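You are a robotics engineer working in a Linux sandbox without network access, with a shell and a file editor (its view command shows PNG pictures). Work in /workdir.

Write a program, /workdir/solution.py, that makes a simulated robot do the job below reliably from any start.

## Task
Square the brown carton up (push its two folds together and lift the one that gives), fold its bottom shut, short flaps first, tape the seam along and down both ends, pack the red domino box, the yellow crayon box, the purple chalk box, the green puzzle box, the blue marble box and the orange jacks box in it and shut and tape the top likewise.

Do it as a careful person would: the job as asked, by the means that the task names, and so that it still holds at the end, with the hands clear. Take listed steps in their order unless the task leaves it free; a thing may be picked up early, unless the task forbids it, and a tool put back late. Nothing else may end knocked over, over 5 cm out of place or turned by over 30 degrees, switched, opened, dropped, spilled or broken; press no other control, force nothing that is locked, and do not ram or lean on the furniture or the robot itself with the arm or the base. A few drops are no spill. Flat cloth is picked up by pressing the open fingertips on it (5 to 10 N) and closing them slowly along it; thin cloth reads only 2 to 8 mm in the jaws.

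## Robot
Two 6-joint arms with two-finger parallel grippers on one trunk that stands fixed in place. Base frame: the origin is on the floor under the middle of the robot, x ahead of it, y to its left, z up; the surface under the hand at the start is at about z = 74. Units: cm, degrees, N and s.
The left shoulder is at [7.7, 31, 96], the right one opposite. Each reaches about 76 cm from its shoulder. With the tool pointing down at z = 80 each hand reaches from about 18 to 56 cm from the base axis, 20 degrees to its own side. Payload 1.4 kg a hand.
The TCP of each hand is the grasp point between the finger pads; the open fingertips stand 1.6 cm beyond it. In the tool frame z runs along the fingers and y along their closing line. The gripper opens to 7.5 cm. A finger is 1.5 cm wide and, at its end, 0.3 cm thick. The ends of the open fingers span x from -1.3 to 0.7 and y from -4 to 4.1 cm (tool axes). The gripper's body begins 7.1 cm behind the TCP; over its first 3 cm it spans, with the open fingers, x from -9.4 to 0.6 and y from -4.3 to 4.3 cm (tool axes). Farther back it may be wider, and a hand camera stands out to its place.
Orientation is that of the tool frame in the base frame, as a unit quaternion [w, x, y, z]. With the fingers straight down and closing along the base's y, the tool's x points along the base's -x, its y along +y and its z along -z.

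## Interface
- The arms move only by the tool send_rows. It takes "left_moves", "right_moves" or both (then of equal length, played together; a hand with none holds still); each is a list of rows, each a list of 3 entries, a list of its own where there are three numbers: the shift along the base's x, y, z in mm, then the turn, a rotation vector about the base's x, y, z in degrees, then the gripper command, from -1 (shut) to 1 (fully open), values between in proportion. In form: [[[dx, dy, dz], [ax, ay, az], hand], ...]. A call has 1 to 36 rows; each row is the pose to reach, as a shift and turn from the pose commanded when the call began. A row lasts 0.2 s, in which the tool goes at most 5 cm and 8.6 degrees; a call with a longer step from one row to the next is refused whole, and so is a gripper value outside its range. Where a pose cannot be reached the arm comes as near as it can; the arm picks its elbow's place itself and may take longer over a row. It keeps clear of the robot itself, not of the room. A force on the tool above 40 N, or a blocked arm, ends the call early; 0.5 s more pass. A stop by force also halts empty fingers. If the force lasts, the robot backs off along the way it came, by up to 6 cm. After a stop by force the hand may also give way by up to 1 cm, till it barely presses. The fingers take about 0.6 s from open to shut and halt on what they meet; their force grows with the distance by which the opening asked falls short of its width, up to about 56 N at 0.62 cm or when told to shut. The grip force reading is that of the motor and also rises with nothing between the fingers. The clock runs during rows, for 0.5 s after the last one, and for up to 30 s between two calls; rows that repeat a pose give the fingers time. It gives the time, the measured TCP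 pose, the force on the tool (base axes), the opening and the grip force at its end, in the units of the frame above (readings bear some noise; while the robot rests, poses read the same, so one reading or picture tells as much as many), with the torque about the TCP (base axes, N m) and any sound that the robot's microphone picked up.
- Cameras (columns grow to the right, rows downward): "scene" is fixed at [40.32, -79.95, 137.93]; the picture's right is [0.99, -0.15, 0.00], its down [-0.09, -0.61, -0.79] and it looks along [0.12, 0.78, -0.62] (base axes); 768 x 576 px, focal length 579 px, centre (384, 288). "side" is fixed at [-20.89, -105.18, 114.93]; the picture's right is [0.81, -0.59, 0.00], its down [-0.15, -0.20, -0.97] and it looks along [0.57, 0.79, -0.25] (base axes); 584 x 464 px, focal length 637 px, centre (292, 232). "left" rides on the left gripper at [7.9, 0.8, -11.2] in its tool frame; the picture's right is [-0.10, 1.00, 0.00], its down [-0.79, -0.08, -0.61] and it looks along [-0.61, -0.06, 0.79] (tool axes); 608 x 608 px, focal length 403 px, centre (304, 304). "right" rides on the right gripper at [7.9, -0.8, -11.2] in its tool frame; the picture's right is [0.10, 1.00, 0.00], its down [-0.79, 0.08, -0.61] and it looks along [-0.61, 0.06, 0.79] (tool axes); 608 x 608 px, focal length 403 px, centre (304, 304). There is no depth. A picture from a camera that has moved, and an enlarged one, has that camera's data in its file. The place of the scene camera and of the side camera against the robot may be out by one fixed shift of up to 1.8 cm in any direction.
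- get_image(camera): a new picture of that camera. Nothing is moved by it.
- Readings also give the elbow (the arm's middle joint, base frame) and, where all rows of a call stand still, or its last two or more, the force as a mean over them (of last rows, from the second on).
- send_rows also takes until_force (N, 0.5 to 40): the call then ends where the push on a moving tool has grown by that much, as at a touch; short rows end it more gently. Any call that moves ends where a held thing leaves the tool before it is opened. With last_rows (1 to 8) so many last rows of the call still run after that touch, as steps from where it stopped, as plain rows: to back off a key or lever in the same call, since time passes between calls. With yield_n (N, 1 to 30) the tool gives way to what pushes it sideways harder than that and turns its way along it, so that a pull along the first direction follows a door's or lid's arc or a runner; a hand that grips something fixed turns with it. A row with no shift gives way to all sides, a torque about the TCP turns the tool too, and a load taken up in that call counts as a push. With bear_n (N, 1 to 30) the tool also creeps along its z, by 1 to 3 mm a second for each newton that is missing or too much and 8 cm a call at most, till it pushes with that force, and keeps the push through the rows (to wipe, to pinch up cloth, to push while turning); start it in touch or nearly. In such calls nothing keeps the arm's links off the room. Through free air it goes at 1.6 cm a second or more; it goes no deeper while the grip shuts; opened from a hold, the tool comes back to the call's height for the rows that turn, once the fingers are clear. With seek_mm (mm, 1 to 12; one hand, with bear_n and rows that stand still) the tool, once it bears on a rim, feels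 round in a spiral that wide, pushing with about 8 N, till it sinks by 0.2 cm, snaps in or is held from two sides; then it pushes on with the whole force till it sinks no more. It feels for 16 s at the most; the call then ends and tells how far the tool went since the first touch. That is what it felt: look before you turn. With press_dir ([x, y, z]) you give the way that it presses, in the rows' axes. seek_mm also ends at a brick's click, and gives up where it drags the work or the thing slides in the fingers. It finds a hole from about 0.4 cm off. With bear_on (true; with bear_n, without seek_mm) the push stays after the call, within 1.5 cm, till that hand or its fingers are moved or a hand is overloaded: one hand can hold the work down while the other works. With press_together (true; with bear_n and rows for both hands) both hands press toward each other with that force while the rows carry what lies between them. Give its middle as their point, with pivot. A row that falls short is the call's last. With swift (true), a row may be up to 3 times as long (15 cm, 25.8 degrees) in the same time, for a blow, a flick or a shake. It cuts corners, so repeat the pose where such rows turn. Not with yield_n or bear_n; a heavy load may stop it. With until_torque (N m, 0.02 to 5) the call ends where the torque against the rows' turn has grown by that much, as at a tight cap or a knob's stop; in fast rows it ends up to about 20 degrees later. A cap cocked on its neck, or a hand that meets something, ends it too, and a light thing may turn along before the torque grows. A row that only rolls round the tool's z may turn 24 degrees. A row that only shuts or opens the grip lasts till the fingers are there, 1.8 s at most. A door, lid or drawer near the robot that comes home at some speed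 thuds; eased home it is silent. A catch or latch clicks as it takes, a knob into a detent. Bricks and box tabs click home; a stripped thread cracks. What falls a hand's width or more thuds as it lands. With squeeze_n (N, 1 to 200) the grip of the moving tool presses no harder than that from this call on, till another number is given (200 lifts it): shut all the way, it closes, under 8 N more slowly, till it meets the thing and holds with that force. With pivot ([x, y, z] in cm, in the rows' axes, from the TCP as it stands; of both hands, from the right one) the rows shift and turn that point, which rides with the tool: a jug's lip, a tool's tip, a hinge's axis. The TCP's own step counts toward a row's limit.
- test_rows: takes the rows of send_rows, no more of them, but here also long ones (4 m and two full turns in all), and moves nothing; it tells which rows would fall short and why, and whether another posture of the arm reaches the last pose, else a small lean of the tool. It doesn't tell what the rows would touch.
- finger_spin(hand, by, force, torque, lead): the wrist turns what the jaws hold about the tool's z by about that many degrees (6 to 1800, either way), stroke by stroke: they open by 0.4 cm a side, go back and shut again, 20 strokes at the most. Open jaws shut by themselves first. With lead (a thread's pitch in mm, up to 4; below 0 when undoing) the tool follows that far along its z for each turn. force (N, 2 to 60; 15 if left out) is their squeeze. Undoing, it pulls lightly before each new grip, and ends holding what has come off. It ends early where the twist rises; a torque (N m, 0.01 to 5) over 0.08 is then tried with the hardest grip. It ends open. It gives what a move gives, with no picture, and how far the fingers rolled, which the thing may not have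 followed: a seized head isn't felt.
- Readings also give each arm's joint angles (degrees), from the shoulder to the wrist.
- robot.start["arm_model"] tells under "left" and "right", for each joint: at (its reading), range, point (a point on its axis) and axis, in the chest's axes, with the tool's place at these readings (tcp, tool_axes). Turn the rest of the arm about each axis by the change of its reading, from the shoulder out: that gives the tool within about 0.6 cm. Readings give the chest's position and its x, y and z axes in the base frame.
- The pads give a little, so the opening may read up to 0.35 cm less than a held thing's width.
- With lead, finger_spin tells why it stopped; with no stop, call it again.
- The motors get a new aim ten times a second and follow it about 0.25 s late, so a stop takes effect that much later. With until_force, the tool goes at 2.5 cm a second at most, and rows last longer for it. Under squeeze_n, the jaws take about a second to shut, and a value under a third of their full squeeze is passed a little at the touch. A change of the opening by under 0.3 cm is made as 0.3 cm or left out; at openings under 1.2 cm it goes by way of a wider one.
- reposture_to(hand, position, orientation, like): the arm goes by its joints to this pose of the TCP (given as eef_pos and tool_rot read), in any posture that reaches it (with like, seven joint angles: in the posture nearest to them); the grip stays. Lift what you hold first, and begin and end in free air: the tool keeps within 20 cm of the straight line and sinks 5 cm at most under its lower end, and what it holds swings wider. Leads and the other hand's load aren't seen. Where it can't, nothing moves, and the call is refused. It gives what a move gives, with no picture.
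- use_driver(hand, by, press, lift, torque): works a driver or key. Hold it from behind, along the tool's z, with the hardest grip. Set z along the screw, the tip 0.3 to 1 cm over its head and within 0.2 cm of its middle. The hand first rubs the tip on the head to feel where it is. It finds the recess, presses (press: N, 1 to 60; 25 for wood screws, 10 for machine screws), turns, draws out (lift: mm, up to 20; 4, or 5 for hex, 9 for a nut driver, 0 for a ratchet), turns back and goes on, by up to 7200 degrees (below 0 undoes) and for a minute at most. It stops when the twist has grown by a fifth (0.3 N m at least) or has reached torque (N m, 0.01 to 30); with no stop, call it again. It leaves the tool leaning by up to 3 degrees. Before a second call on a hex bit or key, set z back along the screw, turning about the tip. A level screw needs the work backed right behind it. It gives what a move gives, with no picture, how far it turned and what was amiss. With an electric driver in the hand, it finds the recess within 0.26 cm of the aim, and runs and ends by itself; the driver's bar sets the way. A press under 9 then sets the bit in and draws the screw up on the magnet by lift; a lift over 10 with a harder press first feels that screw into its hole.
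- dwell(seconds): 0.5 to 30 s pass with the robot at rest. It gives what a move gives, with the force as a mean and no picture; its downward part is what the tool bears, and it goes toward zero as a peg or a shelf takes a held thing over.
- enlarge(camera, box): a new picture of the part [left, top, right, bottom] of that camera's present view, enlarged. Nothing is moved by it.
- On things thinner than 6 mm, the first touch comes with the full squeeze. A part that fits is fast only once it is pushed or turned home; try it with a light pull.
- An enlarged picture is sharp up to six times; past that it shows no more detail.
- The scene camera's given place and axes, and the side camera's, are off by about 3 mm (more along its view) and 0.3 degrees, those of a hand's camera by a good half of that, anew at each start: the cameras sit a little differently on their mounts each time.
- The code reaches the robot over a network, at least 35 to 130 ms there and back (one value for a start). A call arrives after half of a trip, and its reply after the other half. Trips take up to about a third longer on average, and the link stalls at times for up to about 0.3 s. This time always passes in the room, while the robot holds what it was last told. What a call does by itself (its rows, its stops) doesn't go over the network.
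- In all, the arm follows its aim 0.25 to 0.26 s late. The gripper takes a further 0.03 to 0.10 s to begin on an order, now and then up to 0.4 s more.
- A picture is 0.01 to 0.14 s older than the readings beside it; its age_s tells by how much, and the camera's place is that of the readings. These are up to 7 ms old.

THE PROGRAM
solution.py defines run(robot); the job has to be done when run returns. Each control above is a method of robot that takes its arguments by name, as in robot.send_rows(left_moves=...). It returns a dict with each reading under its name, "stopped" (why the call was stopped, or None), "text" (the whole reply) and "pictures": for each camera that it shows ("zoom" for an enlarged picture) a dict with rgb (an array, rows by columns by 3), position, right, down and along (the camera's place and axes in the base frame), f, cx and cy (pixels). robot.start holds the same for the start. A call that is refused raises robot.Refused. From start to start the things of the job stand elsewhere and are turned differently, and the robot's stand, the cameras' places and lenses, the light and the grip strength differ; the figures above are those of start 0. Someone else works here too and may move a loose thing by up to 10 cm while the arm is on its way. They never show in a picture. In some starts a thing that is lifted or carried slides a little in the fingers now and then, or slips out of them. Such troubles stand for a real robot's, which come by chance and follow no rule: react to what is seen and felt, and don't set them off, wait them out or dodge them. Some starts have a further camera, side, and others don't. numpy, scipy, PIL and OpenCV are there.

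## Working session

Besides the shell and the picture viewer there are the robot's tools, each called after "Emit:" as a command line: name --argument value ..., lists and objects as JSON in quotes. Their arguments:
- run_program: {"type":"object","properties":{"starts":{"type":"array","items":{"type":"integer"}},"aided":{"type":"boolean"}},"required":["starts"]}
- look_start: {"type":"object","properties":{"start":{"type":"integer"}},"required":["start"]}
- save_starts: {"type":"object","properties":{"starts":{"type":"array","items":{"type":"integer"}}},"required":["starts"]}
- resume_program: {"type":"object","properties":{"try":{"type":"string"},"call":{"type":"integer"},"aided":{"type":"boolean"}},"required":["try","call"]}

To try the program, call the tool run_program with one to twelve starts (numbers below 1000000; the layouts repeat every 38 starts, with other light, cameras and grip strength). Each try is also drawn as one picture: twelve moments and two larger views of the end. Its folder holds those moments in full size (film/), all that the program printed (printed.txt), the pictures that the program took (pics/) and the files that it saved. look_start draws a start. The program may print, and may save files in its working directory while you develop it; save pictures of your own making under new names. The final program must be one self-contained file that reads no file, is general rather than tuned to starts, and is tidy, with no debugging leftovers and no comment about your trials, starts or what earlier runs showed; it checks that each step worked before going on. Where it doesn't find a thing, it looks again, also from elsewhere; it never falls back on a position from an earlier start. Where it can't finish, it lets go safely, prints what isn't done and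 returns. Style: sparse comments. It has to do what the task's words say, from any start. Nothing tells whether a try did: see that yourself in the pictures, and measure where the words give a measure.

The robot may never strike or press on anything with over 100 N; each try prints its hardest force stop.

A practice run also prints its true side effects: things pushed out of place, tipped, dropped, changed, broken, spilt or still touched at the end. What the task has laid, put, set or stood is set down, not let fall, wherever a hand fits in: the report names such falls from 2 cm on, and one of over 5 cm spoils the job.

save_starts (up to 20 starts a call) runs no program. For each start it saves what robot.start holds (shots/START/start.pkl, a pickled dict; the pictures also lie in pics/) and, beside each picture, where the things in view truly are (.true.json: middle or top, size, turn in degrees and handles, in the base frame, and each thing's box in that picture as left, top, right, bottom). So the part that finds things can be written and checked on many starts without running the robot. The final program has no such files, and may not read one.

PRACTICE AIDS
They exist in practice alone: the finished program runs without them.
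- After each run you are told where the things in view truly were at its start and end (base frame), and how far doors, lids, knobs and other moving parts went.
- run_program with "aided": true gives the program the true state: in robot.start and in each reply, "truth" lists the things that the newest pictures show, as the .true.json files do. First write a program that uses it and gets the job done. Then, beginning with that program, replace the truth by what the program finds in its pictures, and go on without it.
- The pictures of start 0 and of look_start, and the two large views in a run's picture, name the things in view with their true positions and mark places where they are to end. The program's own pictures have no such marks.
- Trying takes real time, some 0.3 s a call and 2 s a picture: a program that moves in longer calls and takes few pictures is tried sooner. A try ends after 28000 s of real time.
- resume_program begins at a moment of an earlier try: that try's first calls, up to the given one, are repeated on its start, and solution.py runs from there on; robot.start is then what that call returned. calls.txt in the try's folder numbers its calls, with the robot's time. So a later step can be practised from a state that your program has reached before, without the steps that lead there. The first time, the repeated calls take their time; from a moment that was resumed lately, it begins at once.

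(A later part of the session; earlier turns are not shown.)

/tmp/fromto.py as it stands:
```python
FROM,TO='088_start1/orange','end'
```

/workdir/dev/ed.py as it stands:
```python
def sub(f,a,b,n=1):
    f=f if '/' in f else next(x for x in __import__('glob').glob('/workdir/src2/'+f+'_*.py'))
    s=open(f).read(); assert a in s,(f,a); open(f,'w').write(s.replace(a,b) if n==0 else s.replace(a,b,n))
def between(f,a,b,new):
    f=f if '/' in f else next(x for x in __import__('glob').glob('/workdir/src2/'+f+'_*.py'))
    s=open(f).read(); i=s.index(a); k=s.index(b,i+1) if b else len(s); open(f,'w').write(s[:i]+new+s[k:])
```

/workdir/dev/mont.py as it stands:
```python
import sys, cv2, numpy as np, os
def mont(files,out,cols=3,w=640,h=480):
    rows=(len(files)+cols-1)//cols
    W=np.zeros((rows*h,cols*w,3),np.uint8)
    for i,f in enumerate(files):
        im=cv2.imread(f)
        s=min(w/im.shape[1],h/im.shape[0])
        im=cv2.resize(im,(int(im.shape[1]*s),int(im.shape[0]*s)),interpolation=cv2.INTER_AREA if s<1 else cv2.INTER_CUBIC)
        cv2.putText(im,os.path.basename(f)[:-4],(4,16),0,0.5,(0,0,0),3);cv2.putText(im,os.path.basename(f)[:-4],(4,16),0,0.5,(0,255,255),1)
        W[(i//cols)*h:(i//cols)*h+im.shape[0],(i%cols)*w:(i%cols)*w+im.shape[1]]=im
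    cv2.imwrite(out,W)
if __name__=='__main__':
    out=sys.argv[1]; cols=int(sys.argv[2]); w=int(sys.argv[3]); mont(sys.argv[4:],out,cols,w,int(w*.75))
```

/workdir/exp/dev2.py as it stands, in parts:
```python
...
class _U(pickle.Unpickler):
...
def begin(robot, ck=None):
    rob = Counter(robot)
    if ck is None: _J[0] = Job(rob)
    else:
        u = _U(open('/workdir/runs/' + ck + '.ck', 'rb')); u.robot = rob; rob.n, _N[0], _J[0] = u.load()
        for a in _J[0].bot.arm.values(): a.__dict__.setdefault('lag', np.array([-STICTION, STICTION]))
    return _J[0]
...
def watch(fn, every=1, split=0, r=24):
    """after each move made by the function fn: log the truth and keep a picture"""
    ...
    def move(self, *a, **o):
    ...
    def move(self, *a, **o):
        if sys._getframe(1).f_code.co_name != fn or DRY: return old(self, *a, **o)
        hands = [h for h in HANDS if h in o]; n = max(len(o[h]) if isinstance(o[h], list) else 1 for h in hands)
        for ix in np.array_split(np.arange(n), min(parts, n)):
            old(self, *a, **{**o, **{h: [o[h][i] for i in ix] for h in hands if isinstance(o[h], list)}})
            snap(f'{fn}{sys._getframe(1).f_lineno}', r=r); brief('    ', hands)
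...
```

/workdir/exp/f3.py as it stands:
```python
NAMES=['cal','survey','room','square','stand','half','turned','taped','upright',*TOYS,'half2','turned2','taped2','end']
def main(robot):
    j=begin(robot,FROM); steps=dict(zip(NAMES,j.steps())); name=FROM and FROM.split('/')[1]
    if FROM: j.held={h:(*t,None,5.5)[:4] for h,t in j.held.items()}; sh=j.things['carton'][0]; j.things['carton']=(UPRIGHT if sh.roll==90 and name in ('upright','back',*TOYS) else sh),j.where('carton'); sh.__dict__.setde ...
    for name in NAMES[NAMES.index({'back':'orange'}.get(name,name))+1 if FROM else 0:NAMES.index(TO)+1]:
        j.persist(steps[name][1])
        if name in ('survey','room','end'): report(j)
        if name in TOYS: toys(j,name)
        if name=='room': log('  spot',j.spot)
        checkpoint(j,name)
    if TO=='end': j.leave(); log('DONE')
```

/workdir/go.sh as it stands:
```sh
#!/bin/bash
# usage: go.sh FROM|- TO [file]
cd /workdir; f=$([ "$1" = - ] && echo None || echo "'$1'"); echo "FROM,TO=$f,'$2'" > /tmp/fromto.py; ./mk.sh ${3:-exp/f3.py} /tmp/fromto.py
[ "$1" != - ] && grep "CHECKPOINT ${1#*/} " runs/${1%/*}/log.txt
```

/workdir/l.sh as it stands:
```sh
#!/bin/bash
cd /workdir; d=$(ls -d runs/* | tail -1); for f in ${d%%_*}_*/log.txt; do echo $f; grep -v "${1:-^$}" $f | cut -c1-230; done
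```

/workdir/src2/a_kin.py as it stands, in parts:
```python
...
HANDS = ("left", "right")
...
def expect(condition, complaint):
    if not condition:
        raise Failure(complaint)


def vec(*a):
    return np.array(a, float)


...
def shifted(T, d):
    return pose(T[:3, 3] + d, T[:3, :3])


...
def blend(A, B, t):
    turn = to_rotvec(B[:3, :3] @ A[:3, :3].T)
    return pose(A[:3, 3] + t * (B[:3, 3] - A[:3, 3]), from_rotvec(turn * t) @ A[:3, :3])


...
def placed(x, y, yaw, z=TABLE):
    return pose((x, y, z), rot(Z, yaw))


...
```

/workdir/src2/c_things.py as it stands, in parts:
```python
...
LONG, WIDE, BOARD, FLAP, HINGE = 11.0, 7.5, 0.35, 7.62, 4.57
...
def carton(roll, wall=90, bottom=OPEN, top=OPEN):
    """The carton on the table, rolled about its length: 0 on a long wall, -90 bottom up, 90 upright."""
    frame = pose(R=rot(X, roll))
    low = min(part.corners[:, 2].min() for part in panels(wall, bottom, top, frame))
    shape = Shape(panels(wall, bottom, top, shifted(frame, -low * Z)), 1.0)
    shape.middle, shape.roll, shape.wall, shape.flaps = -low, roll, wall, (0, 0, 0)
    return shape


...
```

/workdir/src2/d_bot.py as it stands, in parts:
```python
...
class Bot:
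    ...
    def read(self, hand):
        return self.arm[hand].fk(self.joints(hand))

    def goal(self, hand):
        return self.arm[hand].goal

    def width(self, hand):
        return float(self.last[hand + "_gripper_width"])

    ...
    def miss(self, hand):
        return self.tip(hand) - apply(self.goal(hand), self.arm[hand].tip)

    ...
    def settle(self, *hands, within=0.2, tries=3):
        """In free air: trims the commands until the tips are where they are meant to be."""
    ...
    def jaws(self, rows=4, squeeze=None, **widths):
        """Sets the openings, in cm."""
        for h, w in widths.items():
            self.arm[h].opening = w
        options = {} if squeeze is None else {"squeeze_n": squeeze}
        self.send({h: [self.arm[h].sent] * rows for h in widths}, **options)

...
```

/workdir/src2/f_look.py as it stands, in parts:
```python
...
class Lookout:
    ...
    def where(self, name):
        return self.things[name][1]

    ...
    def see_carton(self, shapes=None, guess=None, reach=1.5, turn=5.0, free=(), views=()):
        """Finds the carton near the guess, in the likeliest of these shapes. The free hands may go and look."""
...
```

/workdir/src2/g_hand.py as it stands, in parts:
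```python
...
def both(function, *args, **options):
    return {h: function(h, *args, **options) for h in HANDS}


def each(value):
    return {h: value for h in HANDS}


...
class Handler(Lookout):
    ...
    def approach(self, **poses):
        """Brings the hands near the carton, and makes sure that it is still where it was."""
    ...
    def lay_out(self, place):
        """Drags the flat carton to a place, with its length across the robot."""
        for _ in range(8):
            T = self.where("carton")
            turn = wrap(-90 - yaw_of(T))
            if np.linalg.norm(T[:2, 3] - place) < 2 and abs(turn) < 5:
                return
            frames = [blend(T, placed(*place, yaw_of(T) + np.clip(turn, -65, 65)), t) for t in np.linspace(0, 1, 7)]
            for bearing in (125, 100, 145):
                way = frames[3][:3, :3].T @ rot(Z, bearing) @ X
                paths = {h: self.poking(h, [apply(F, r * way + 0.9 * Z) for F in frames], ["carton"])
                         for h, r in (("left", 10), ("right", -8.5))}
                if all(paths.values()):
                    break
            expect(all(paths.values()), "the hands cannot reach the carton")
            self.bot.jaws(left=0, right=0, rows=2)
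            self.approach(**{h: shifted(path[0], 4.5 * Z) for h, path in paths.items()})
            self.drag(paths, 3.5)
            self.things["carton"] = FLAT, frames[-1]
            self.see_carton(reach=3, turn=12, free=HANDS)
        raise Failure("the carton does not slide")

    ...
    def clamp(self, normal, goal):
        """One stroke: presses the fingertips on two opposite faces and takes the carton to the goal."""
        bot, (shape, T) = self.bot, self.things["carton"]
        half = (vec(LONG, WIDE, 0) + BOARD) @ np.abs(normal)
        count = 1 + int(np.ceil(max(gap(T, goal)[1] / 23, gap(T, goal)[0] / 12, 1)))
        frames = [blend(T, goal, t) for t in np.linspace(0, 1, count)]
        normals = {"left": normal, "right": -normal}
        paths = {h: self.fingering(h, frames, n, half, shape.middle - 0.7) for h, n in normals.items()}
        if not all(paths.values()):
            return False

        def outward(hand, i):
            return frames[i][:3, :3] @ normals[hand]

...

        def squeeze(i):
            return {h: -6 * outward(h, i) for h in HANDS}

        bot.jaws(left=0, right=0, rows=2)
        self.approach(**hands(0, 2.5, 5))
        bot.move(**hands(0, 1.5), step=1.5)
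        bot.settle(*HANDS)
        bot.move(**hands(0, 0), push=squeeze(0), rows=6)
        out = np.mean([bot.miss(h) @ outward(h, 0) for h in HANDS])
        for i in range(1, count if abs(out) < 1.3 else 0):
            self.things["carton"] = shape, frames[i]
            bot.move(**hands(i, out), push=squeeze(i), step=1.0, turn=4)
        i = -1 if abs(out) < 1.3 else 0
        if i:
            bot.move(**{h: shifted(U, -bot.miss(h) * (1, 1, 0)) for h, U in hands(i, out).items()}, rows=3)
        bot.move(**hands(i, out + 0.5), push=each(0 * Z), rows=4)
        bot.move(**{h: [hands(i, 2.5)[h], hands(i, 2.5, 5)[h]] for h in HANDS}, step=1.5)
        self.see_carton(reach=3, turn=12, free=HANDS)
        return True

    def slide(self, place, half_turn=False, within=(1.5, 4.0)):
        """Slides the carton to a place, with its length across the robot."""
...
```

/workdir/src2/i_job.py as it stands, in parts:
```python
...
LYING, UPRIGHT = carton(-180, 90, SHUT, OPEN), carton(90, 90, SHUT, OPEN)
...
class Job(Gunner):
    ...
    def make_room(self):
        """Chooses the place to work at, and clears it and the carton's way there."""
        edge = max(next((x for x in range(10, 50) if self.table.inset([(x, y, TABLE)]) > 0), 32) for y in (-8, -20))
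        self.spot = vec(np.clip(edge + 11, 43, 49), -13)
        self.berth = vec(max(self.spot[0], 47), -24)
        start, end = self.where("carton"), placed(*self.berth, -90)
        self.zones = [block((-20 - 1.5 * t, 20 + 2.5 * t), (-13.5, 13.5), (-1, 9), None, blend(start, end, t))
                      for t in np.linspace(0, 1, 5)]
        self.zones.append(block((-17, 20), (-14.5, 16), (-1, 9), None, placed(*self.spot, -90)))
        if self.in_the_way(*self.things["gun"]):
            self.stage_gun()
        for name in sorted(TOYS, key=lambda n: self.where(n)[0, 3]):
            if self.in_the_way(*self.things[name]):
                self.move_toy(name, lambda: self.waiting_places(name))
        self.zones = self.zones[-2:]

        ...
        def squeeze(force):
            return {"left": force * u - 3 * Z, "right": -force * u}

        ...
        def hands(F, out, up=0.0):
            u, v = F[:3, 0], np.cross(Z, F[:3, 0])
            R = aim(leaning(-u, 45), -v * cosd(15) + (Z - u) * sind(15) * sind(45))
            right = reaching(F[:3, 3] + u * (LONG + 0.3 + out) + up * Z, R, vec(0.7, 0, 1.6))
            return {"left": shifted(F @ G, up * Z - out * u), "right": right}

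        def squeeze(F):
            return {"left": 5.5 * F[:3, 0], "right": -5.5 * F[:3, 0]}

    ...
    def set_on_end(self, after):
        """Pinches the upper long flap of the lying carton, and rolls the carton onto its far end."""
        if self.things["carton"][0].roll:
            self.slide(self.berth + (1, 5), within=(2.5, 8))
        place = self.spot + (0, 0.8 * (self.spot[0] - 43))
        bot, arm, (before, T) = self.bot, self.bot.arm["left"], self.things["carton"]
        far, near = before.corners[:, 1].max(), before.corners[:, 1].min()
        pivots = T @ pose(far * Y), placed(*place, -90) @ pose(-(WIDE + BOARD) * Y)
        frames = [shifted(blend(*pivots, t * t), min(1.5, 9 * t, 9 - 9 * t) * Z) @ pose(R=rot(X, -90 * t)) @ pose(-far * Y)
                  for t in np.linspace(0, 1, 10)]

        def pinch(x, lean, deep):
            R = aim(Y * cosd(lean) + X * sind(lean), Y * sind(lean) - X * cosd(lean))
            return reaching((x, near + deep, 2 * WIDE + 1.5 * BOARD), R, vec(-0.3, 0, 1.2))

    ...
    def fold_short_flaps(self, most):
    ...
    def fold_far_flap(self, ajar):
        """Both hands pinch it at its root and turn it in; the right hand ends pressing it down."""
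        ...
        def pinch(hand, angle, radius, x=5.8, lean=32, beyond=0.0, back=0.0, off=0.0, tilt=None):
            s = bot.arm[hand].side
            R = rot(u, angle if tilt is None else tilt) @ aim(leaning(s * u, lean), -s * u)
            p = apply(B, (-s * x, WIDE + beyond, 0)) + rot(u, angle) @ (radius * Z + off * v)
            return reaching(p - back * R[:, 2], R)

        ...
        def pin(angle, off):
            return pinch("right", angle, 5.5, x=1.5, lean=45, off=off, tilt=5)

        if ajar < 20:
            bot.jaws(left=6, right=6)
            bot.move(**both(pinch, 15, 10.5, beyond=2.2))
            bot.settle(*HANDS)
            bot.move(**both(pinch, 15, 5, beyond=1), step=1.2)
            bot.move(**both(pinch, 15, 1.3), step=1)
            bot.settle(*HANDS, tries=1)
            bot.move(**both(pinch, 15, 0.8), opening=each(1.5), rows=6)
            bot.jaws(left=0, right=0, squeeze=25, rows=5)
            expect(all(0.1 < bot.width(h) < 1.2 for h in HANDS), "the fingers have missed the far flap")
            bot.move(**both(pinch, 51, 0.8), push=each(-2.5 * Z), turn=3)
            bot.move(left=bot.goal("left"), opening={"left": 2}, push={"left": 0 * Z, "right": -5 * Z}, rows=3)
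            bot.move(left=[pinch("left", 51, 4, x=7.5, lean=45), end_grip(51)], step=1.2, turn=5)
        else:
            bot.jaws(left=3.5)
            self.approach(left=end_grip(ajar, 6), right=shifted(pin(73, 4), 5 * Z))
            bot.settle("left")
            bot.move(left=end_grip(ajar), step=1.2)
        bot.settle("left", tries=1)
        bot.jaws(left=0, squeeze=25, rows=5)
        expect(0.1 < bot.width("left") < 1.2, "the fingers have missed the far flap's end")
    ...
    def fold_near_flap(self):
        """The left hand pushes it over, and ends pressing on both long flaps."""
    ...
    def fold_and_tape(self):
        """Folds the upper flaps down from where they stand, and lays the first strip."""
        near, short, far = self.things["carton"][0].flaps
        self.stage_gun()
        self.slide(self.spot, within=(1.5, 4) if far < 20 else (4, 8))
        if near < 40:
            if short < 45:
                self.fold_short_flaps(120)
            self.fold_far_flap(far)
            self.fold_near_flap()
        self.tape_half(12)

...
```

```bash
cd /workdir; cut -c1-230 runs/090_start1/log.txt; python3 dev/mont.py pics/a.png 3 420 $(ls runs/090_start1/s*_f_snap.png)
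```

```text
  see slide:1538>clamp:1516 (43.0,-13.0,-90)->(42.5,-13.2,-96) r90 w90 n376 sh0.83 sc0.51 v1 | [35.2, -12.3, 78.7] yaw 84.0 tilt 90 wall 87.4 fbf=90 lbf=90
  see slide:1538>clamp:1516 (43.0,-13.0,-90)->(43.1,-13.1,-98) r90 w90 n855 sh0.64 sc0.34 v3 | [36.1, -11.7, 78.7] yaw 80.0 tilt 90 wall 87.4 rbf=90
  see slide:1538>clamp:1516 (43.0,-13.0,-90)->(44.1,-13.2,-102) r90 w90 n345 sh0.81 sc0.47 v1 | [36.9, -11.6, 78.7] yaw 79.0 tilt 90 wall 87.4 fbf=90 lbf=90
  see slide:1538>clamp:1516 (43.0,-13.0,-90)->(44.2,-13.2,-99) r90 w90 n907 sh0.68 sc0.42 v3 | [37.2, -11.6, 78.7] yaw 79.0 tilt 90 wall 87.4 rbf=90
  see fold_and_tape:2137>fold_short_flaps:1976 (44.2,-13.2,-99)->(44.3,-13.0,-100) r90 w90 n450 sh0.62 sc0.38 v3 | [37.2, -11.6, 78.7] yaw 79.0 tilt 90 wall 87.4 lbf=90 ltf=65 rbf=90 rtf=65
  !! FAIL fold_and_tape:2138>fold_far_flap:2035 the fingers have missed the far flap
ABORT Failure('the fingers have missed the far flap') [('main', 2463), ('fold_and_tape', 2138), ('fold_far_flap', 2035), ('expect', 38)]
  TRUE abort [37.0, -11.5, 78.7] yaw 79.0 tilt 90 wall 88.1 bbf=90 btf=4 lbf=90 ltf=75 rtf=75ls: cannot access 'runs/090_start1/s*_f_snap.png': No such file or directory
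Traceback (most recent call last):
  File "/workdir/dev/mont.py", line 13, in <module>
    out=sys.argv[1]; cols=int(sys.argv[2]); w=int(sys.argv[3]); mont(sys.argv[4:],out,cols,w,int(w*.75))
                                                                ~~~~^^^^^^^^^^^^^^^^^^^^^^^^^^^^^^^^^^^^
  File "/workdir/dev/mont.py", line 11, in mont
    cv2.imwrite(out,W)
    ~~~~~~~~~~~^^^^^^^
cv2.error: OpenCV(4.12.0) /io/opencv/modules/imgcodecs/src/loadsave.cpp:1146: error: (-215:Assertion failed) !_img.empty() in function 'imwrite'
```

View /workdir/pics/a.png

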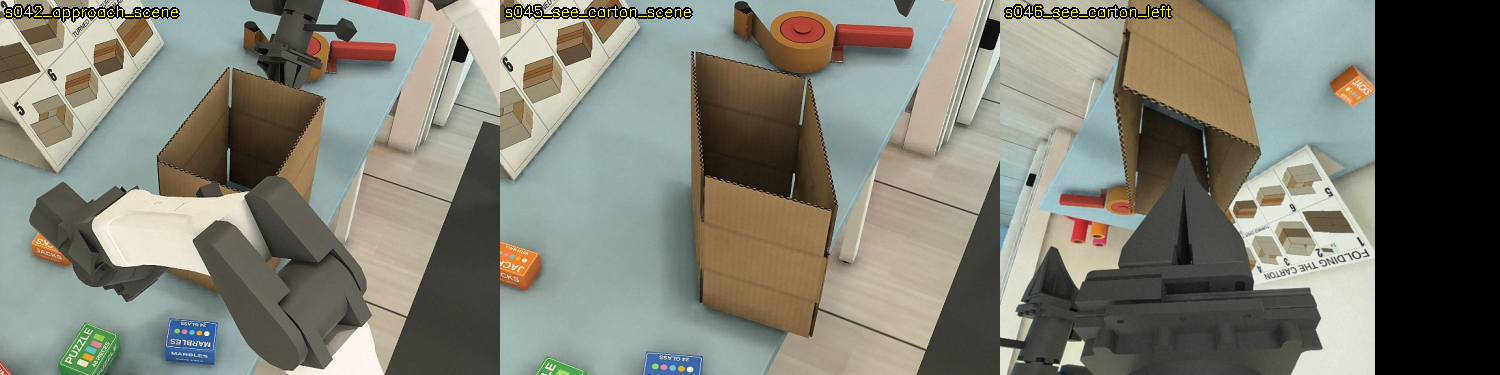

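```bash
cd /workdir && grep "fold_far" runs/090_start1/trace.txt | cut -c1-170; grep -E "clamp:15(06|10|13|14)" runs/090_start1/trace.txt | cut -c1-190; rm -f pics/a.png; python3 dev/mont.py pics/a.png 2 700 runs/090_start1/s*abort*.png $(ls runs/090_start1/s*see_carton_scene.png | tail -1)
```

```text
1143 fold_far_flap:2027>jaws:803 l [45.1 -4.9 90.6] e[-0.3  0.2 -1. ] r1 w5.97 r [ 42.8 -21.4  91.5] e[-0.2 -0.1 -0.2] r0 w5.97
1144 fold_and_tape:2138>fold_far_flap:2028 l [52.4 -8.4 93.5] e[ 0.2 -0.   0.1] r1 w5.97 r [ 50.  -20.   93.6] e[-0.3 -0.1  0.2] r1 w5.97
1145 fold_far_flap:2029>settle:778 l [52.5 -8.6 94. ] e[ 0.3 -0.2  0.6] r1 w5.97 r [ 50.4 -19.9  93.5] e[ 0.1 -0.1  0.1] r0 w5.97
1146 fold_far_flap:2029>settle:778 l [51.9 -8.3 93. ] e[-0.3  0.1 -0.4] r1 w5.97
1147 fold_far_flap:2029>settle:778 l [51.9 -8.4 93.6] e[-0.3 -0.   0.2] r1 w5.97 r [ 50.5 -19.9  93.5] e[ 0.3 -0.   0.1] r0 w5.97
1149 fold_and_tape:2138>fold_far_flap:2030 l [52.2 -8.7 88.6] e[-0.2 -0.3  0.6] r1 w5.97 r [ 50.9 -19.8  88.3] e[0.4 0.1 0.3] r0 w5.97
1151 fold_and_tape:2138>fold_far_flap:2031 l [51.8 -8.8 84.4] e[-0.6 -0.4 -0. ] r2 w5.97 r [ 50.6 -19.8  85.1] e[0.1 0.1 0.7] r0 w5.97
1152 fold_far_flap:2032>settle:778 l [52.9 -8.7 85.5] e[ 0.5 -0.2  1. ] r1 w5.97 r [ 50.6 -20.1  84.6] e[ 0.2 -0.2  0.2] r0 w5.97
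1153 fold_and_tape:2138>fold_far_flap:2033 l [53.5 -8.8 85.3] e[ 1.  -0.3  1.3] r3 w1.58 r [ 51.7 -20.2  84.5] e[ 1.1 -0.3  0.5] r3 w1.82
1154 fold_far_flap:2034>jaws:803 l [53.3 -8.8 85.3] e[ 0.8 -0.4  1.3] r2 w1.29 r [ 51.5 -20.3  84.5] e[ 1.  -0.4  0.5] r2 w1.55
1037 slide:1538>clamp:1506 l [ 39.5 -14.6  78.6] e[-0.5 -0.1  0.5] r1 w0.0 p[-0. -6. -0.] r [ 38.3 -37.6  77.7] e[-0.3  0.5 -0.3] r2 w0.0 p[ 0.  6. -0.]
1038 slide:1538>clamp:1510 l [40.8 -8.3 77.4] e[-0.7 -0.1 -0.6] r1 w0.0 p[-0. -6. -0.] r [ 40.5 -31.2  77.6] e[-0.3 -0.1 -0.4] r1 w0.0 p[ 0.  6. -0.]
1039 slide:1538>clamp:1510 l [42.5 -1.6 77.3] e[-0.5 -0.1 -0.7] r1 w0.0 p[ 0. -6. -0.] r [ 42.6 -24.6  77.7] e[-0.4 -0.  -0.3] r1 w0.0 p[-0.  6. -0.]
1040 slide:1538>clamp:1513 l [42.8 -1.5 77.5] e[-0.8 -0.1 -0.6] r1 w0.0 p[ 0. -6. -0.] r [ 43.4 -24.5  77.8] e[-0.1 -0.1 -0.2] r0 w0.0 p[-0.  6. -0.]
1041 slide:1538>clamp:1514 l [42.3 -1.  77.2] e[-0.7  0.1 -0.9] r1 w0.0 r [ 43.3 -25.   77.8] e[ 0.3  0.  -0.2] r1 w0.0
1058 slide:1538>clamp:1506 l [43.9 -1.8 78.3] e[ 0.2 -0.2  0.3] r1 w0.0 p[-1. -6. -0.] r [ 40.7 -24.6  78.1] e[-0.5  0.4  0.1] r1 w0.0 p[ 1.  6. -0.]
1059 slide:1538>clamp:1510 l [42.1 -1.6 77.3] e[-0.9 -0.1 -0.7] r3 w0.0 p[ 0. -6. -0.] r [ 43.5 -24.8  78.2] e[ 0.5 -0.2  0.1] r1 w0.0 p[-0.  6. -0.]
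1060 slide:1538>clamp:1513 l [43.8 -1.4 77.6] e[-0.1 -0.  -0.5] r1 w0.0 p[ 0. -6. -0.] r [ 42.  -24.3  77.7] e[-0.4  0.  -0.4] r0 w0.0 p[-0.  6. -0.]
1061 slide:1538>clamp:1514 l [42.6 -0.9 77.1] e[-0.4  0.1 -0.9] r1 w0.0 r [ 43.3 -25.   78.4] e[0.3 0.  0.3] r1 w0.0
1082 slide:1538>clamp:1506 l [44.6 -1.7 78.4] e[-0.1 -0.2  0.3] r1 w0.0 p[-1. -6. -0.] r [ 41.1 -24.4  78.3] e[-0.5  0.4  0.3] r2 w0.0 p[ 1.  6. -0.]
1083 slide:1538>clamp:1510 l [41.9 -1.5 77.5] e[-1.1  0.1 -0.5] r3 w0.0 p[ 0. -6. -0.] r [ 43.6 -24.6  78.4] e[ 0.6 -0.1  0.4] r1 w0.0 p[-0.  6. -0.]
1084 slide:1538>clamp:1513 l [43.9 -1.4 77.5] e[-0.2  0.2 -0.5] r1 w0.0 p[ 0. -6. -0.] r [ 42.1 -24.3  77.8] e[-0.2  0.1 -0.2] r0 w0.0 p[-0.  6. -0.]
1085 slide:1538>clamp:1514 l [42.5 -0.8 77. ] e[-0.5  0.3 -1.1] r1 w0.0 r [ 43.2 -24.9  78.3] e[0.2 0.1 0.3] r1 w0.0
1099 slide:1538>clamp:1506 l [46.  -1.8 78.1] e[-0.6 -0.2  0. ] r1 w0.0 p[-1. -6. -0.] r [ 41.5 -24.4  78.2] e[-0.2  0.4  0.1] r1 w0.0 p[ 1.  6. -0.]
1100 slide:1538>clamp:1510 l [42.2 -1.3 77.2] e[-0.8  0.2 -0.8] r2 w0.0 p[ 0. -6. -0.] r [ 43.4 -24.6  78.4] e[ 0.4 -0.   0.3] r1 w0.0 p[-0.  6. -0.]
1101 slide:1538>clamp:1513 l [43.5 -1.3 77.4] e[-0.4  0.5 -0.7] r2 w0.0 p[ 0. -6. -0.] r [ 42.3 -24.3  77.9] e[-0.3  0.2 -0.1] r1 w0.0 p[-0.  6. -0.]
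1102 slide:1538>clamp:1514 l [43.  -0.8 77.2] e[ 0.   0.2 -0.9] r0 w0.0 r [ 43.2 -24.9  78.1] e[0.2 0.1 0.1] r0 w0.0
```

View /workdir/pics/a.png

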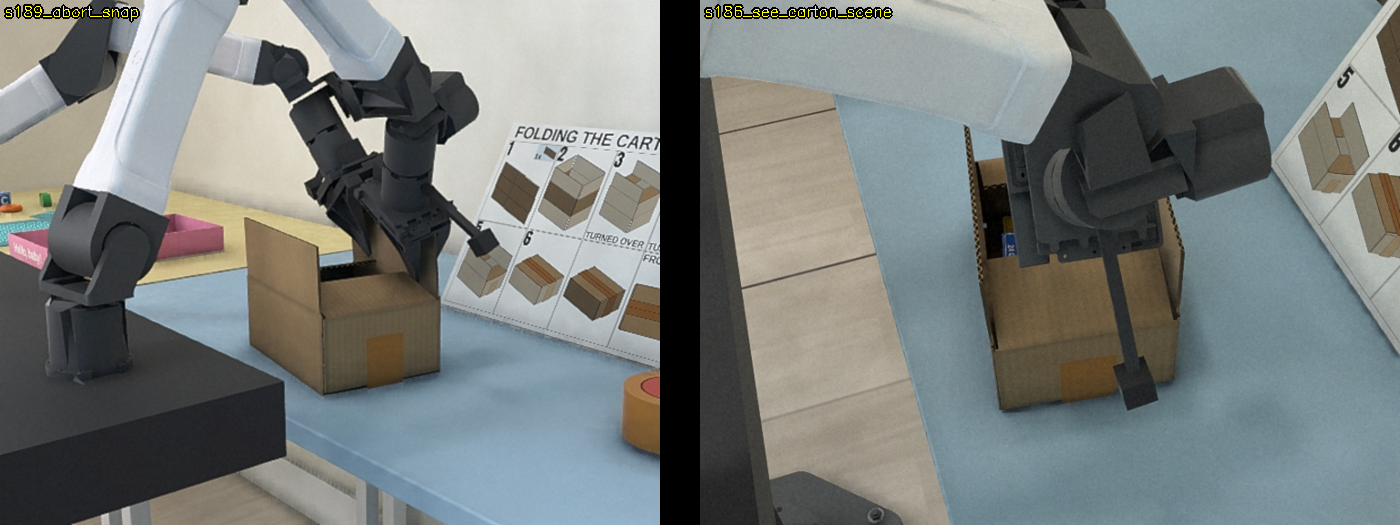

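```bash
cd /workdir && grep -h "see stand.*set_on_end\|see turn_over.*set_on_end" runs/08[5-9]*/log.txt | cut -c1-170; cat dev/dry.py
```

```text
  see stand:1934>set_on_end:1926 (43.0,-13.0,-90)->(44.2,-12.8,-89) r-90 w90 n399 sh0.90 sc0.57 v1 | [36.7, -12.4, 86.1] yaw -89.0 tilt 90 wall 89.0 
  see turn_over:2152>set_on_end:1926 (43.0,-13.0,-90)->(43.1,-13.1,-89) r90 w90 n753 sh0.68 sc0.41 v3 | [35.8, -13.2, 78.7] yaw 90.0 tilt 90 wall 87.4 rbf=90
  see stand:1934>set_on_end:1926 (43.0,-13.0,-90)->(43.6,-13.0,-90) r-90 w90 n404 sh0.92 sc0.59 v1 | [35.8, -12.9, 86.1] yaw -90.0 tilt 90 wall 88.9 
  see stand:1934>set_on_end:1926 (43.0,-13.0,-90)->(43.7,-13.3,-90) r-90 w90 n378 sh0.94 sc0.47 v1 | [35.8, -13.4, 86.1] yaw -90.0 tilt 90 wall 89.3 
  see stand:1934>set_on_end:1926 (43.0,-13.0,-90)->(43.4,-13.0,-91) r-90 w90 n403 sh0.95 sc0.64 v1 | [36.1, -13.4, 86.1] yaw -91.0 tilt 90 wall 89.5 
  see stand:1934>set_on_end:1926 (45.0,-11.4,-90)->(45.3,-11.1,-91) r-90 w90 n403 sh0.89 sc0.58 v1 | [37.6, -11.1, 86.1] yaw -90.0 tilt 90 wall 89.0 
  see stand:1934>set_on_end:1926 (43.0,-13.0,-90)->(43.5,-12.3,-90) r-90 w90 n414 sh0.95 sc0.55 v1 | [35.8, -12.4, 86.1] yaw -90.0 tilt 90 wall 88.8 
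  see stand:1934>set_on_end:1926 (43.0,-13.0,-90)->(43.9,-13.3,-90) r-90 w90 n373 sh0.88 sc0.47 v1 | [36.3, -13.3, 86.1] yaw -90.0 tilt 90 wall 89.0 
"""Dry run with a toy renderer. usage: dry.py start[,start...] [-v] [-f (skip calibration)]"""
import sys, os, pickle, runpy, numpy as np, glob, json, cv2, colorsys, time
from scipy.spatial.transform import Rotation as Ro
os.environ['OMP_NUM_THREADS']='1'; cv2.setNumThreads(1)
def one(s):
    os.makedirs(f'/tmp/dry/{s}',exist_ok=True); os.chdir(f'/tmp/dry/{s}'); open('log.txt','w').close()
    G={'__name__':'solution'}; exec(compile(open('/workdir/solution.py').read(),'/workdir/solution.py','exec'),G); g=type('g',(),G); G['DRY']=True
    pose,placed,apply,inv=G['pose'],G['placed'],G['apply'],G['inv']; log=G['log']
    W=pickle.load(open('/workdir/dev/worlds.pkl','rb'))[s]
    world={k:({'carton':G['FLAT'],'gun':G['GUN'],'sign':G['SIGN']}.get(k) or G['toy'](k,G['TOYS'][k]),T) for k,T in W.items() if k!='table'}
    table=G['Shape']([G['block']((0,70),(-62,62),(-2,0),'table')],50),W['table']
    def rgb(c):
        if c in ('black','white'): return np.full(3,.1 if c=='black' else .8)
        h,_,lo,hi=G['COLOURS'][c]; return np.array(colorsys.hsv_to_rgb(h%360/360,(lo+min(hi,.95))/2,.65))
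    def render(p,T,f,c):
        H,Wd=p['rgb'].shape[:2]; im=np.full((H,Wd,3),(110,100,92),'u1'); faces=[]; j=G['_J'][0]
        things={**(j.things if j.gun_home is not None else world),**SHOWN,**{n:(sh,j.bot.goal(h)@inv(j.bot.arm[h].grip)) for h,(n,sh,*_) in j.held.items()}}
        for name,(sh,U) in [('table',table),*things.items()]:
            for part in sh.parts:
                P=apply(inv(T)@U,part.corners); n=len(P)//2
                for k,idx in enumerate([[i,(i+1)%n,n+(i+1)%n,n+i] for i in range(n)]+[list(range(n)),list(range(n,2*n))]):
                    nw=U[:3,:3]@part.normals[k]; Q=P[idx]
                    if (T[:3,:3].T@nw)@Q[0]<0:
                        C=[]
                        for a,b in zip(Q,np.roll(Q,-1,0)):
                            if a[2]>1: C.append(a)
                            if (a[2]>1)!=(b[2]>1): C.append(a+(b-a)*(1-a[2])/(b[2]-a[2]))
                        if len(C)>2: C=np.array(C); faces.append((1e5 if name=='table' else np.linalg.norm(Q.mean(0))-3*apply(U,part.corners[idx])[:,2].mean()*(sh is G['FLAT'] or name=='gun'),c+f*C[:,:2]/C[:,2:]-.5,rgb(part.colour)*(.8+.2*nw[2]+.13*nw[0]+.06*nw[1])))
        for _,uv,col in sorted(faces,key=lambda t:-t[0]): cv2.fillConvexPoly(im,(uv*16).round().astype('i4'),(col*255).tolist(),cv2.LINE_AA,4)
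        return dict(rgb=im,position=T[:3,3],right=T[:3,0],down=T[:3,1],along=T[:3,2],f=f,cx=c[0],cy=c[1])
    SHOWN={}
    class Mock:
        class Refused(Exception): pass
        def __init__(self): self.start=pickle.load(open(f'/workdir/shots/{s}/start.pkl','rb')); self.pics=self.start['pictures']; self.rows=self.calls=self.shots=0; self.M={}
        def rep(self):
            b=G['_J'][0].bot; r=dict(b.last,stopped=None,text='heard: rip'); r.pop('pictures',None); self.calls+=1
            for h in G['HANDS']:
                a=b.arm[h]; T=a.nominal.fk(a.ik(a.goal)[0]); x,y,z,w=Ro.from_matrix(T[:3,:3]).as_quat(); r[h+'_eef_pos']=list(T[:3,3]); r[h+'_tool_rot']=[w,x,y,z]; r[h+'_gripper_width']=max(a.opening,getattr(G['_J'][0],'_w',{}).get(h,0))
            return r
        def send_rows(self,**k):
            for key in ('left_moves','right_moves'):
                if key in k:
                    R=k[key]; assert 1<=len(R)<=36; P=np.array([[0,0,0]]+[r[0] for r in R]); assert np.linalg.norm(np.diff(P,axis=0),axis=1).max()<=50
            self.rows+=len(R); return self.rep()
        def dwell(self,**k): return self.rep()
        def reposture_to(self,**k): return self.rep()
        def test_rows(self,**k): self.tests=getattr(self,"tests",0)+1; return {"text":""}
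        def get_image(self,camera):
            p=self.pics[camera]; T=G['camera_pose'](p); self.shots+=1
            if camera in G['HANDS']:
                b=G['_J'][0].bot; old,b.last=b.last,self.start; M=inv(b.reported(camera))@T; b.last=old; T=b.reported(camera)@M
            return {'pictures':{camera:render(p,T,p['f'],np.array([p['cx'],p['cy']]))}}
        def enlarge(self,camera,box):
            p=self.pics[camera]; H,Wd=p['rgb'].shape[:2]; assert 0<=box[0]<box[2]<=Wd and 0<=box[1]<box[3]<=H,box; k=Wd/(box[2]-box[0]); self.shots+=1
            return {'pictures':{'zoom':render(p,G['camera_pose'](p),p['f']*k,(np.array([p['cx'],p['cy']])-box[:2])*k)}}
    see=G['Lookout'].see_carton
    def seeing(self,shapes=None,guess=None,*a,**k):
        SHOWN['carton']=((shapes or [self.things['carton'][0]])[0],self.where('carton') if guess is None else guess); r=see(self,shapes,guess,*a,**k); self.things['carton']=SHOWN.pop('carton'); return r
    G['Lookout'].see_carton=seeing
    def sleeve(self,*a): return self.things['carton'][0].wall
    G['Job'].see_sleeve=sleeve
    take=G['Handler'].take
    def taking(self,hand,name,plan,squeeze,width,weight):
        self._w={hand:width}; take(self,hand,name,plan,squeeze,width,weight); log('  took',hand,name,G['show'](self.bot.goal(hand)@inv(self.bot.arm[hand].grip)))
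    G['Handler'].take=taking
    rel=G['Handler'].release
    def releasing(self,hand,T,*a): rel(self,hand,T,*a); self._w={}; log('  put',G['show'](T))
    G['Handler'].release=releasing
    inc=G['Job'].stow
    G['Job'].stow=lambda self,n:(inc(self,n),setattr(self,'_w',{}))
    hard=G['expect']
    def soft(c,msg):
        if not c and any(w in msg for w in ('reach','room','way','place','get a')): hard(c,msg)
    G['expect']=soft
    if '-f' in sys.argv:
        def cal(self):
            self.things.update(carton=world['carton'],sign=world['sign']); self.bot.stand_back(G['BENCH']); self.table_views=[self.glance('left',np.array([40.,5,74]),45)]
        G['Lookout'].calibrate=cal
        class S:
            def __init__(self,views,shape,T,*a,**k): self.shape,self.T,self.sure,self.merit,self.share,self.count,self.score,self.doubt=shape,T,True,1,1,99,1,0; self.fair=True
        loc=G['locate']; G['locate']=lambda views,shape,T,*a,**k: S(views,shape,T) if G['_J'][0].gun_home is not None else loc(views,shape,T,*a,**k)
    cmd=G['Arm'].command; LEAD={}
    def command(self,T,push):
        U=cmd(self,T,push)
        if np.any(push): k=G['origin'](('play','move','press','settle','command')); LEAD[k]=max(LEAD.get(k,0),G['gap'](T,U)[0])
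        return U
    G['Arm'].command=command
    play=G['Bot'].play; EASE={}; eased=G['Linkage'].eased; last=[0]
    def easing(self,T,*a,**k):
        U=eased(self,T,*a,**k)
        if sys._getframe(2).f_code.co_name=='move' or sys._getframe(1).f_code.co_name=='move': last[0]=max(last[0],G['gap'](T,U)[1])
        return U
    G['Linkage'].eased=easing
    def playing(self,poses,push=None,**o):
        k=G['origin'](('play','move','press','settle','travel','playing')).split('>')[-1]
        if last[0]>4: EASE[k]=max(EASE.get(k,0),round(last[0]))
        last[0]=0; play(self,poses,push,**o)
        for h in poses:
            a=self.arm[h]; r=self.room(h,a.ik(a.goal)[0],but=('table','carton',*getattr(G['_J'][0],'_but',()))+(() if k.split(':')[0] not in ('take','put','release','draw_near','set_in') else tuple(self.obstacles)))
            if r<0: log('  !! ROOM',k,h,round(r,1))
    G['Bot'].play=playing
    m=Mock(); t0=time.time(); G['run'](m); L=open('log.txt').readlines(); seen=set(); out=''
    for l in L:
        if ('-v' in sys.argv or '!!' in l or 'ABORT' in l) and l[:34] not in seen: out+=l[:250]; seen.add(l[:34])
    return f'{s}: {time.time()-t0:.0f}s calls {m.calls} rows {m.rows} pics {m.shots} tests {getattr(m,"tests",0)} '+(str({k:round(v,1) for k,v in LEAD.items() if v>9}) if '-l' in sys.argv else '')+(str({k:v for k,v in EASE.items() if v>12}) if '-e' in sys.argv else '')+'\n'+out
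if __name__=='__main__':
    from multiprocessing import Pool
    S=range(38) if sys.argv[1]=='all' else [int(a) for a in sys.argv[1].split(',')]
    for o in Pool(2,maxtasksperchild=1).imap(one,S):
        if sys.argv[1]!='all' or o.count('\n')>1 or '{\'' in o: print(o,end='',flush=True)
```

```bash
cd /workdir && cat > /tmp/e.py <<'EOF'
exec(open('/workdir/dev/ed.py').read())
between('i','''            bot.move(**both(pinch, 15, 1.3), step=1)''','''            bot.move(left=[pinch("left", 51, 4''','''            down = each(1.5)
            for opening in (6, 5, 3.5, 1.5):
                bot.move(**both(pinch, 15, 0.6), opening=each(opening), push={h: -down[h] * Z for h in HANDS}, step=1, rows=4)
                down = {h: np.clip(down[h] + 3 * bot.miss(h)[2], 0, 9) for h in HANDS}
            bot.jaws(left=0, right=0, squeeze=25, rows=5)
            expect(all(0.1 < bot.width(h) < 1.7 for h in HANDS), "the fingers have missed the far flap")
            for angle in (27, 39, 51):
                bot.move(**both(pinch, angle, 0.6), push={h: -down[h] * Z for h in HANDS}, turn=3)
                down = {h: np.clip(down[h] + 2 * bot.miss(h)[2], 2, 9) for h in HANDS}
            bot.move(left=bot.goal("left"), opening={"left": 2}, push={"left": 0 * Z, "right": -5 * Z}, rows=3)
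''')
between('g','''        def squeeze(i):
            return {h: -6''','''        self.see_carton(reach=3, turn=12, free=HANDS)
        return True''','''        def squeeze(i):
            return {h: -force * outward(h, i) for h in HANDS}

        bot.jaws(left=0, right=0, rows=2)
        self.approach(**hands(0, 2.5, 5))
        bot.move(**hands(0, 1.5), step=1.5)
        bot.settle(*HANDS)
        bot.move(**hands(0, 0), push=squeeze(0), rows=6)
        out, i = np.mean([bot.miss(h) @ outward(h, 0) for h in HANDS]), 0
        for i in range(1, count if abs(out) < 1.3 else 0):
            self.things["carton"] = shape, frames[i]
            if i < count - 1:
                bot.move(**hands(i, out), push=squeeze(i), step=1.0, turn=4)
                continue
            for t in (0.5, 0.8, 1):
                lag = {h: -bot.miss(h) * (1, 1, 0) * (t > 0.5) for h in HANDS}
                goals = {h: shifted(blend(hands(i - 1, out)[h], U, t), lag[h]) for h, U in hands(i, out).items()}
                bot.move(**goals, push={h: (1 - t) * squeeze(i - 1)[h] + t * squeeze(i)[h] for h in HANDS}, step=1.0, turn=4)
        bot.move(**hands(i, out + 0.5), push=each(0 * Z), rows=4)
        bot.move(**{h: [hands(i, 2.5)[h], hands(i, 2.5, 5)[h]] for h in HANDS}, step=1.5)
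''')
sub('g','''        half = (vec(LONG, WIDE, 0) + BOARD) @ np.abs(normal)
''','''        half = (vec(LONG, WIDE, 0) + BOARD) @ np.abs(normal)
        force = 5 if shape.limp else 11
''')
sub('c','''    shape.middle, shape.roll, shape.wall, shape.flaps = -low, roll, wall, (0, 0, 0)
''','''    shape.middle, shape.roll, shape.wall, shape.flaps, shape.limp = -low, roll, wall, (0, 0, 0), max(bottom) < 45
''')
sub('i','''        self.slide(self.spot, within=(1.5, 4) if far < 20 else (4, 8))
''','''        if self.things["carton"][0].limp:
            self.slide(self.landing, within=(3.5, 8))
        else:
            self.slide(self.spot, within=(2, 6) if far < 20 else (4, 8))
''')
sub('i','''        self.berth = vec(max(self.spot[0], 47), -24)
''','''        self.landing, self.berth = self.spot + (0, 0.8 * (self.spot[0] - 43)), vec(max(self.spot[0], 47), -24)
''')
sub('i','''        place = self.spot + (0, 0.8 * (self.spot[0] - 43))
''','''        place = self.landing
''')
EOF
python3 /tmp/e.py
cat >> exp/dev2.py <<'EOF'
def upgrade(j):
    if hasattr(j,'spot'): j.__dict__.setdefault('landing', j.spot + (0, 0.8 * (j.spot[0] - 43)))
    sh=j.things['carton'][0]; sh.__dict__.setdefault('limp', sh.roll<=0 and sh.roll>-180 and max(sh.flaps)<45)
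    return j
EOF
sed -i 's/j=begin(robot,FROM); steps=/j=begin(robot,FROM); FROM and upgrade(j); steps=/' exp/f3.py
cat > exp/x1.py <<'EOF'
def main(robot):
    j=upgrade(begin(robot,FROM)); b=j.bot; j.things['carton']=UPRIGHT,j.where('carton')
    for g in [(43,-13,-90),(44,-12,-100),(43,-13,-90),(41,-15,-84),(43,-13,-90)]: j.clamp(-X,placed(*g))
    watch('fold_far_flap',r=18)
    j.fold_short_flaps(120); j.fold_far_flap(0); j.fold_near_flap()
EOF
./go.sh 088_start1/orange end exp/x1.py
```

```text
built
CHECKPOINT orange call 1024 t 1688.9 real 1587
```

Emit:
resume_program --try "088_start1" --call 1024 --aided true

```text
start 1: the program ran to its end; ended at 1901 s after 124 calls; force stops 0; side effects: none; picture: runs/091_start1/film.png
truly, at the start (base frame, cm): brown carton middle [47.9, -14.0, 74.2], turned -74.0 degrees; red domino box middle [34.4, 3.5, 75.7], turned -158.0 degrees; brown carton inside top [44.1, -15.1, 81.8], turned -74.0 degrees; yellow crayon box middle [45.2, 7.4, 75.1], turned 91.0 degrees; purple chalk box middle [55.9, 6.6, 75.3], turned 82.0 degrees; green puzzle box middle [64.9, 20.5, 75.8], turned 129.0 degrees; blue marble box middle [43.5, 23.9, 75.8], turned 42.0 degrees; orange jacks box middle [68.6, 4.9, 75.5], turned 124.0 degrees; brown carton left bottom flap middle [39.3, -12.8, 74.8], turned to 0.0 degrees (shut 90.0, open 0.0); brown carton front bottom flap middle [39.8, -16.3, 74.2], turned to 0.0 degrees (shut 90.0, open 0.0); brown carton back bottom flap middle [43.9, -30.7, 75.1], turned to 0.0 degrees (shut 90.0, open 0.0); brown carton left wall middle [47.0, -10.7, 74.8], turned to 2.0 degrees (shut 90.0, open 0.0); brown carton right bottom flap middle [45.2, -34.0, 74.4], turned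 to -0.0 degrees (shut 90.0, open 0.0); brown carton back wall middle [52.0, -28.5, 75.1], turned to 178.0 degrees (shut 90.0, open 0.0); brown carton left top flap middle [54.6, -8.5, 74.8], turned to 0.0 degrees (shut 90.0, open 0.0); brown carton right wall middle [52.9, -31.9, 74.4], turned to 2.0 degrees (shut 90.0, open 0.0)
truly, at the end (base frame, cm): brown carton middle [35.6, -13.4, 78.7], turned 92.0 degrees; red domino box middle [46.7, -8.2, 76.4], turned -88.0 degrees; yellow crayon box middle [40.0, -8.5, 75.8], turned -88.0 degrees; purple chalk box middle [40.1, -17.7, 76.1], turned -86.0 degrees; green puzzle box middle [46.7, -17.5, 76.5], turned 92.0 degrees; blue marble box middle [39.8, -13.2, 78.9], turned -90.0 degrees; orange jacks box middle [46.2, -12.9, 79.7], turned 90.0 degrees; brown carton right top flap middle [42.9, -1.8, 86.7], turned to 1.1 degrees (shut 90.0, open 0.0); brown carton right wall middle [42.9, -1.7, 78.7], turned to 87.4 degrees (shut 90.0, open 0.0); brown carton front top flap middle [35.5, -13.4, 87.1], turned to -1.4 degrees (shut 90.0, open 0.0); brown carton right bottom flap middle [43.2, -5.5, 74.5], turned to 89.7 degrees (shut 90.0, open 0.0); brown carton back top flap middle [50.8, -12.3, 87.1], turned to 1.3 degrees (shut 90.0, open 0.0); brown carton left top flap middle [43.5, -24.1, 86.7], turned to -0.6 degrees (shut 90.0, open 0.0); brown carton back wall middle [50.9, -12.3, 78.7], turned to 92.6 degrees (shut 90.0, open 0.0); brown carton back bottom flap middle [47.1, -12.4, 74.2], turned to 90.0 degrees (shut 90.0, open 0.0); brown carton front bottom flap middle [39.4, -13.3, 74.2], turned to 90.0 degrees (shut 90.0, open 0.0)
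truly, parts that move: brown carton left bottom flap turns from 90 (shut) to 0 (open) degrees: 0 at the start, 0 to 89.7 on the way, 89.7 at the end; brown carton front bottom flap turns from 90 (shut) to 0 (open) degrees: 0 at the start, 0 to 90 on the way, 90 at the end; brown carton back bottom flap turns from 90 (shut) to 0 (open) degrees: 0 at the start, 0 to 90 on the way, 90 at the end; brown carton left wall turns from 90 (shut) to 0 (open) degrees: 2 at the start, 2 to 87.4 on the way, 87.4 at the end; brown carton right bottom flap turns from 90 (shut) to 0 (open) degrees: -0 at the start, -0 to 89.7 on the way, 89.7 at the end; brown carton back wall turns from 90 (shut) to 0 (open) degrees: 178 at the start, 92.6 to 178 on the way, 92.6 at the end; brown carton left top flap turns from 90 (shut) to 0 (open) degrees: 0 at the start, -0.6 to 0 on the way, -0.6 at the end; brown carton right wall turns from 90 (shut) to 0 (open) degrees: 2 at the start, 2 to 87.4 on the way, 87.4 at the end
```

```bash
cd /workdir && ./l.sh | cut -c1-170; grep -E "fold_far.*(move|flap:20[3-4])" runs/091_start1/trace.txt | cut -c1-4,20-190 | head -30
```

```text
runs/091_start1/log.txt
  see main:2465>clamp:1520 (43.0,-13.0,-90)->(43.6,-13.4,-92) r90 w90 n799 sh0.65 sc0.35 v3 | [36.3, -12.7, 78.7] yaw 87.0 tilt 90 wall 87.4 rbf=90
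  see main:2465>clamp:1520 (44.0,-12.0,-100)->(44.5,-12.2,-99) r90 w90 n383 sh0.83 sc0.48 v1 | [37.3, -11.0, 78.7] yaw 81.0 tilt 90 wall 87.4 fbf=90 lbf=90 rbf=90
  see main:2465>clamp:1520 (43.0,-13.0,-90)->(43.4,-13.2,-93) r90 w90 n365 sh0.85 sc0.45 v1 | [36.1, -12.5, 78.7] yaw 86.0 tilt 90 wall 87.4 fbf=90 lbf=90
  see main:2465>clamp:1520 (41.0,-15.0,-84)->(41.0,-15.4,-83) r90 w90 n814 sh0.66 sc0.35 v3 | [33.9, -16.0, 78.7] yaw 97.0 tilt 90 wall 87.4 bbf=90 rbf=90
  see main:2465>clamp:1520 (43.0,-13.0,-90)->(42.8,-13.3,-87) r90 w90 n805 sh0.65 sc0.36 v3 | [35.6, -13.4, 78.7] yaw 92.0 tilt 90 wall 87.4 rbf=90
  !! FAIL approach:1417>travel:827 the right hand cannot reach [ 44. -30.  90.]
ABORT Failure('the right hand cannot reach [ 44. -30.  90.]') [('main', 2467), ('fold_short_flaps', 1979), ('push_short_flaps', 1998), ('approach', 1417), ('travel', 827)
  TRUE abort [35.6, -13.4, 78.7] yaw 92.0 tilt 90 wall 87.4 bbf=90 rbf=90
```

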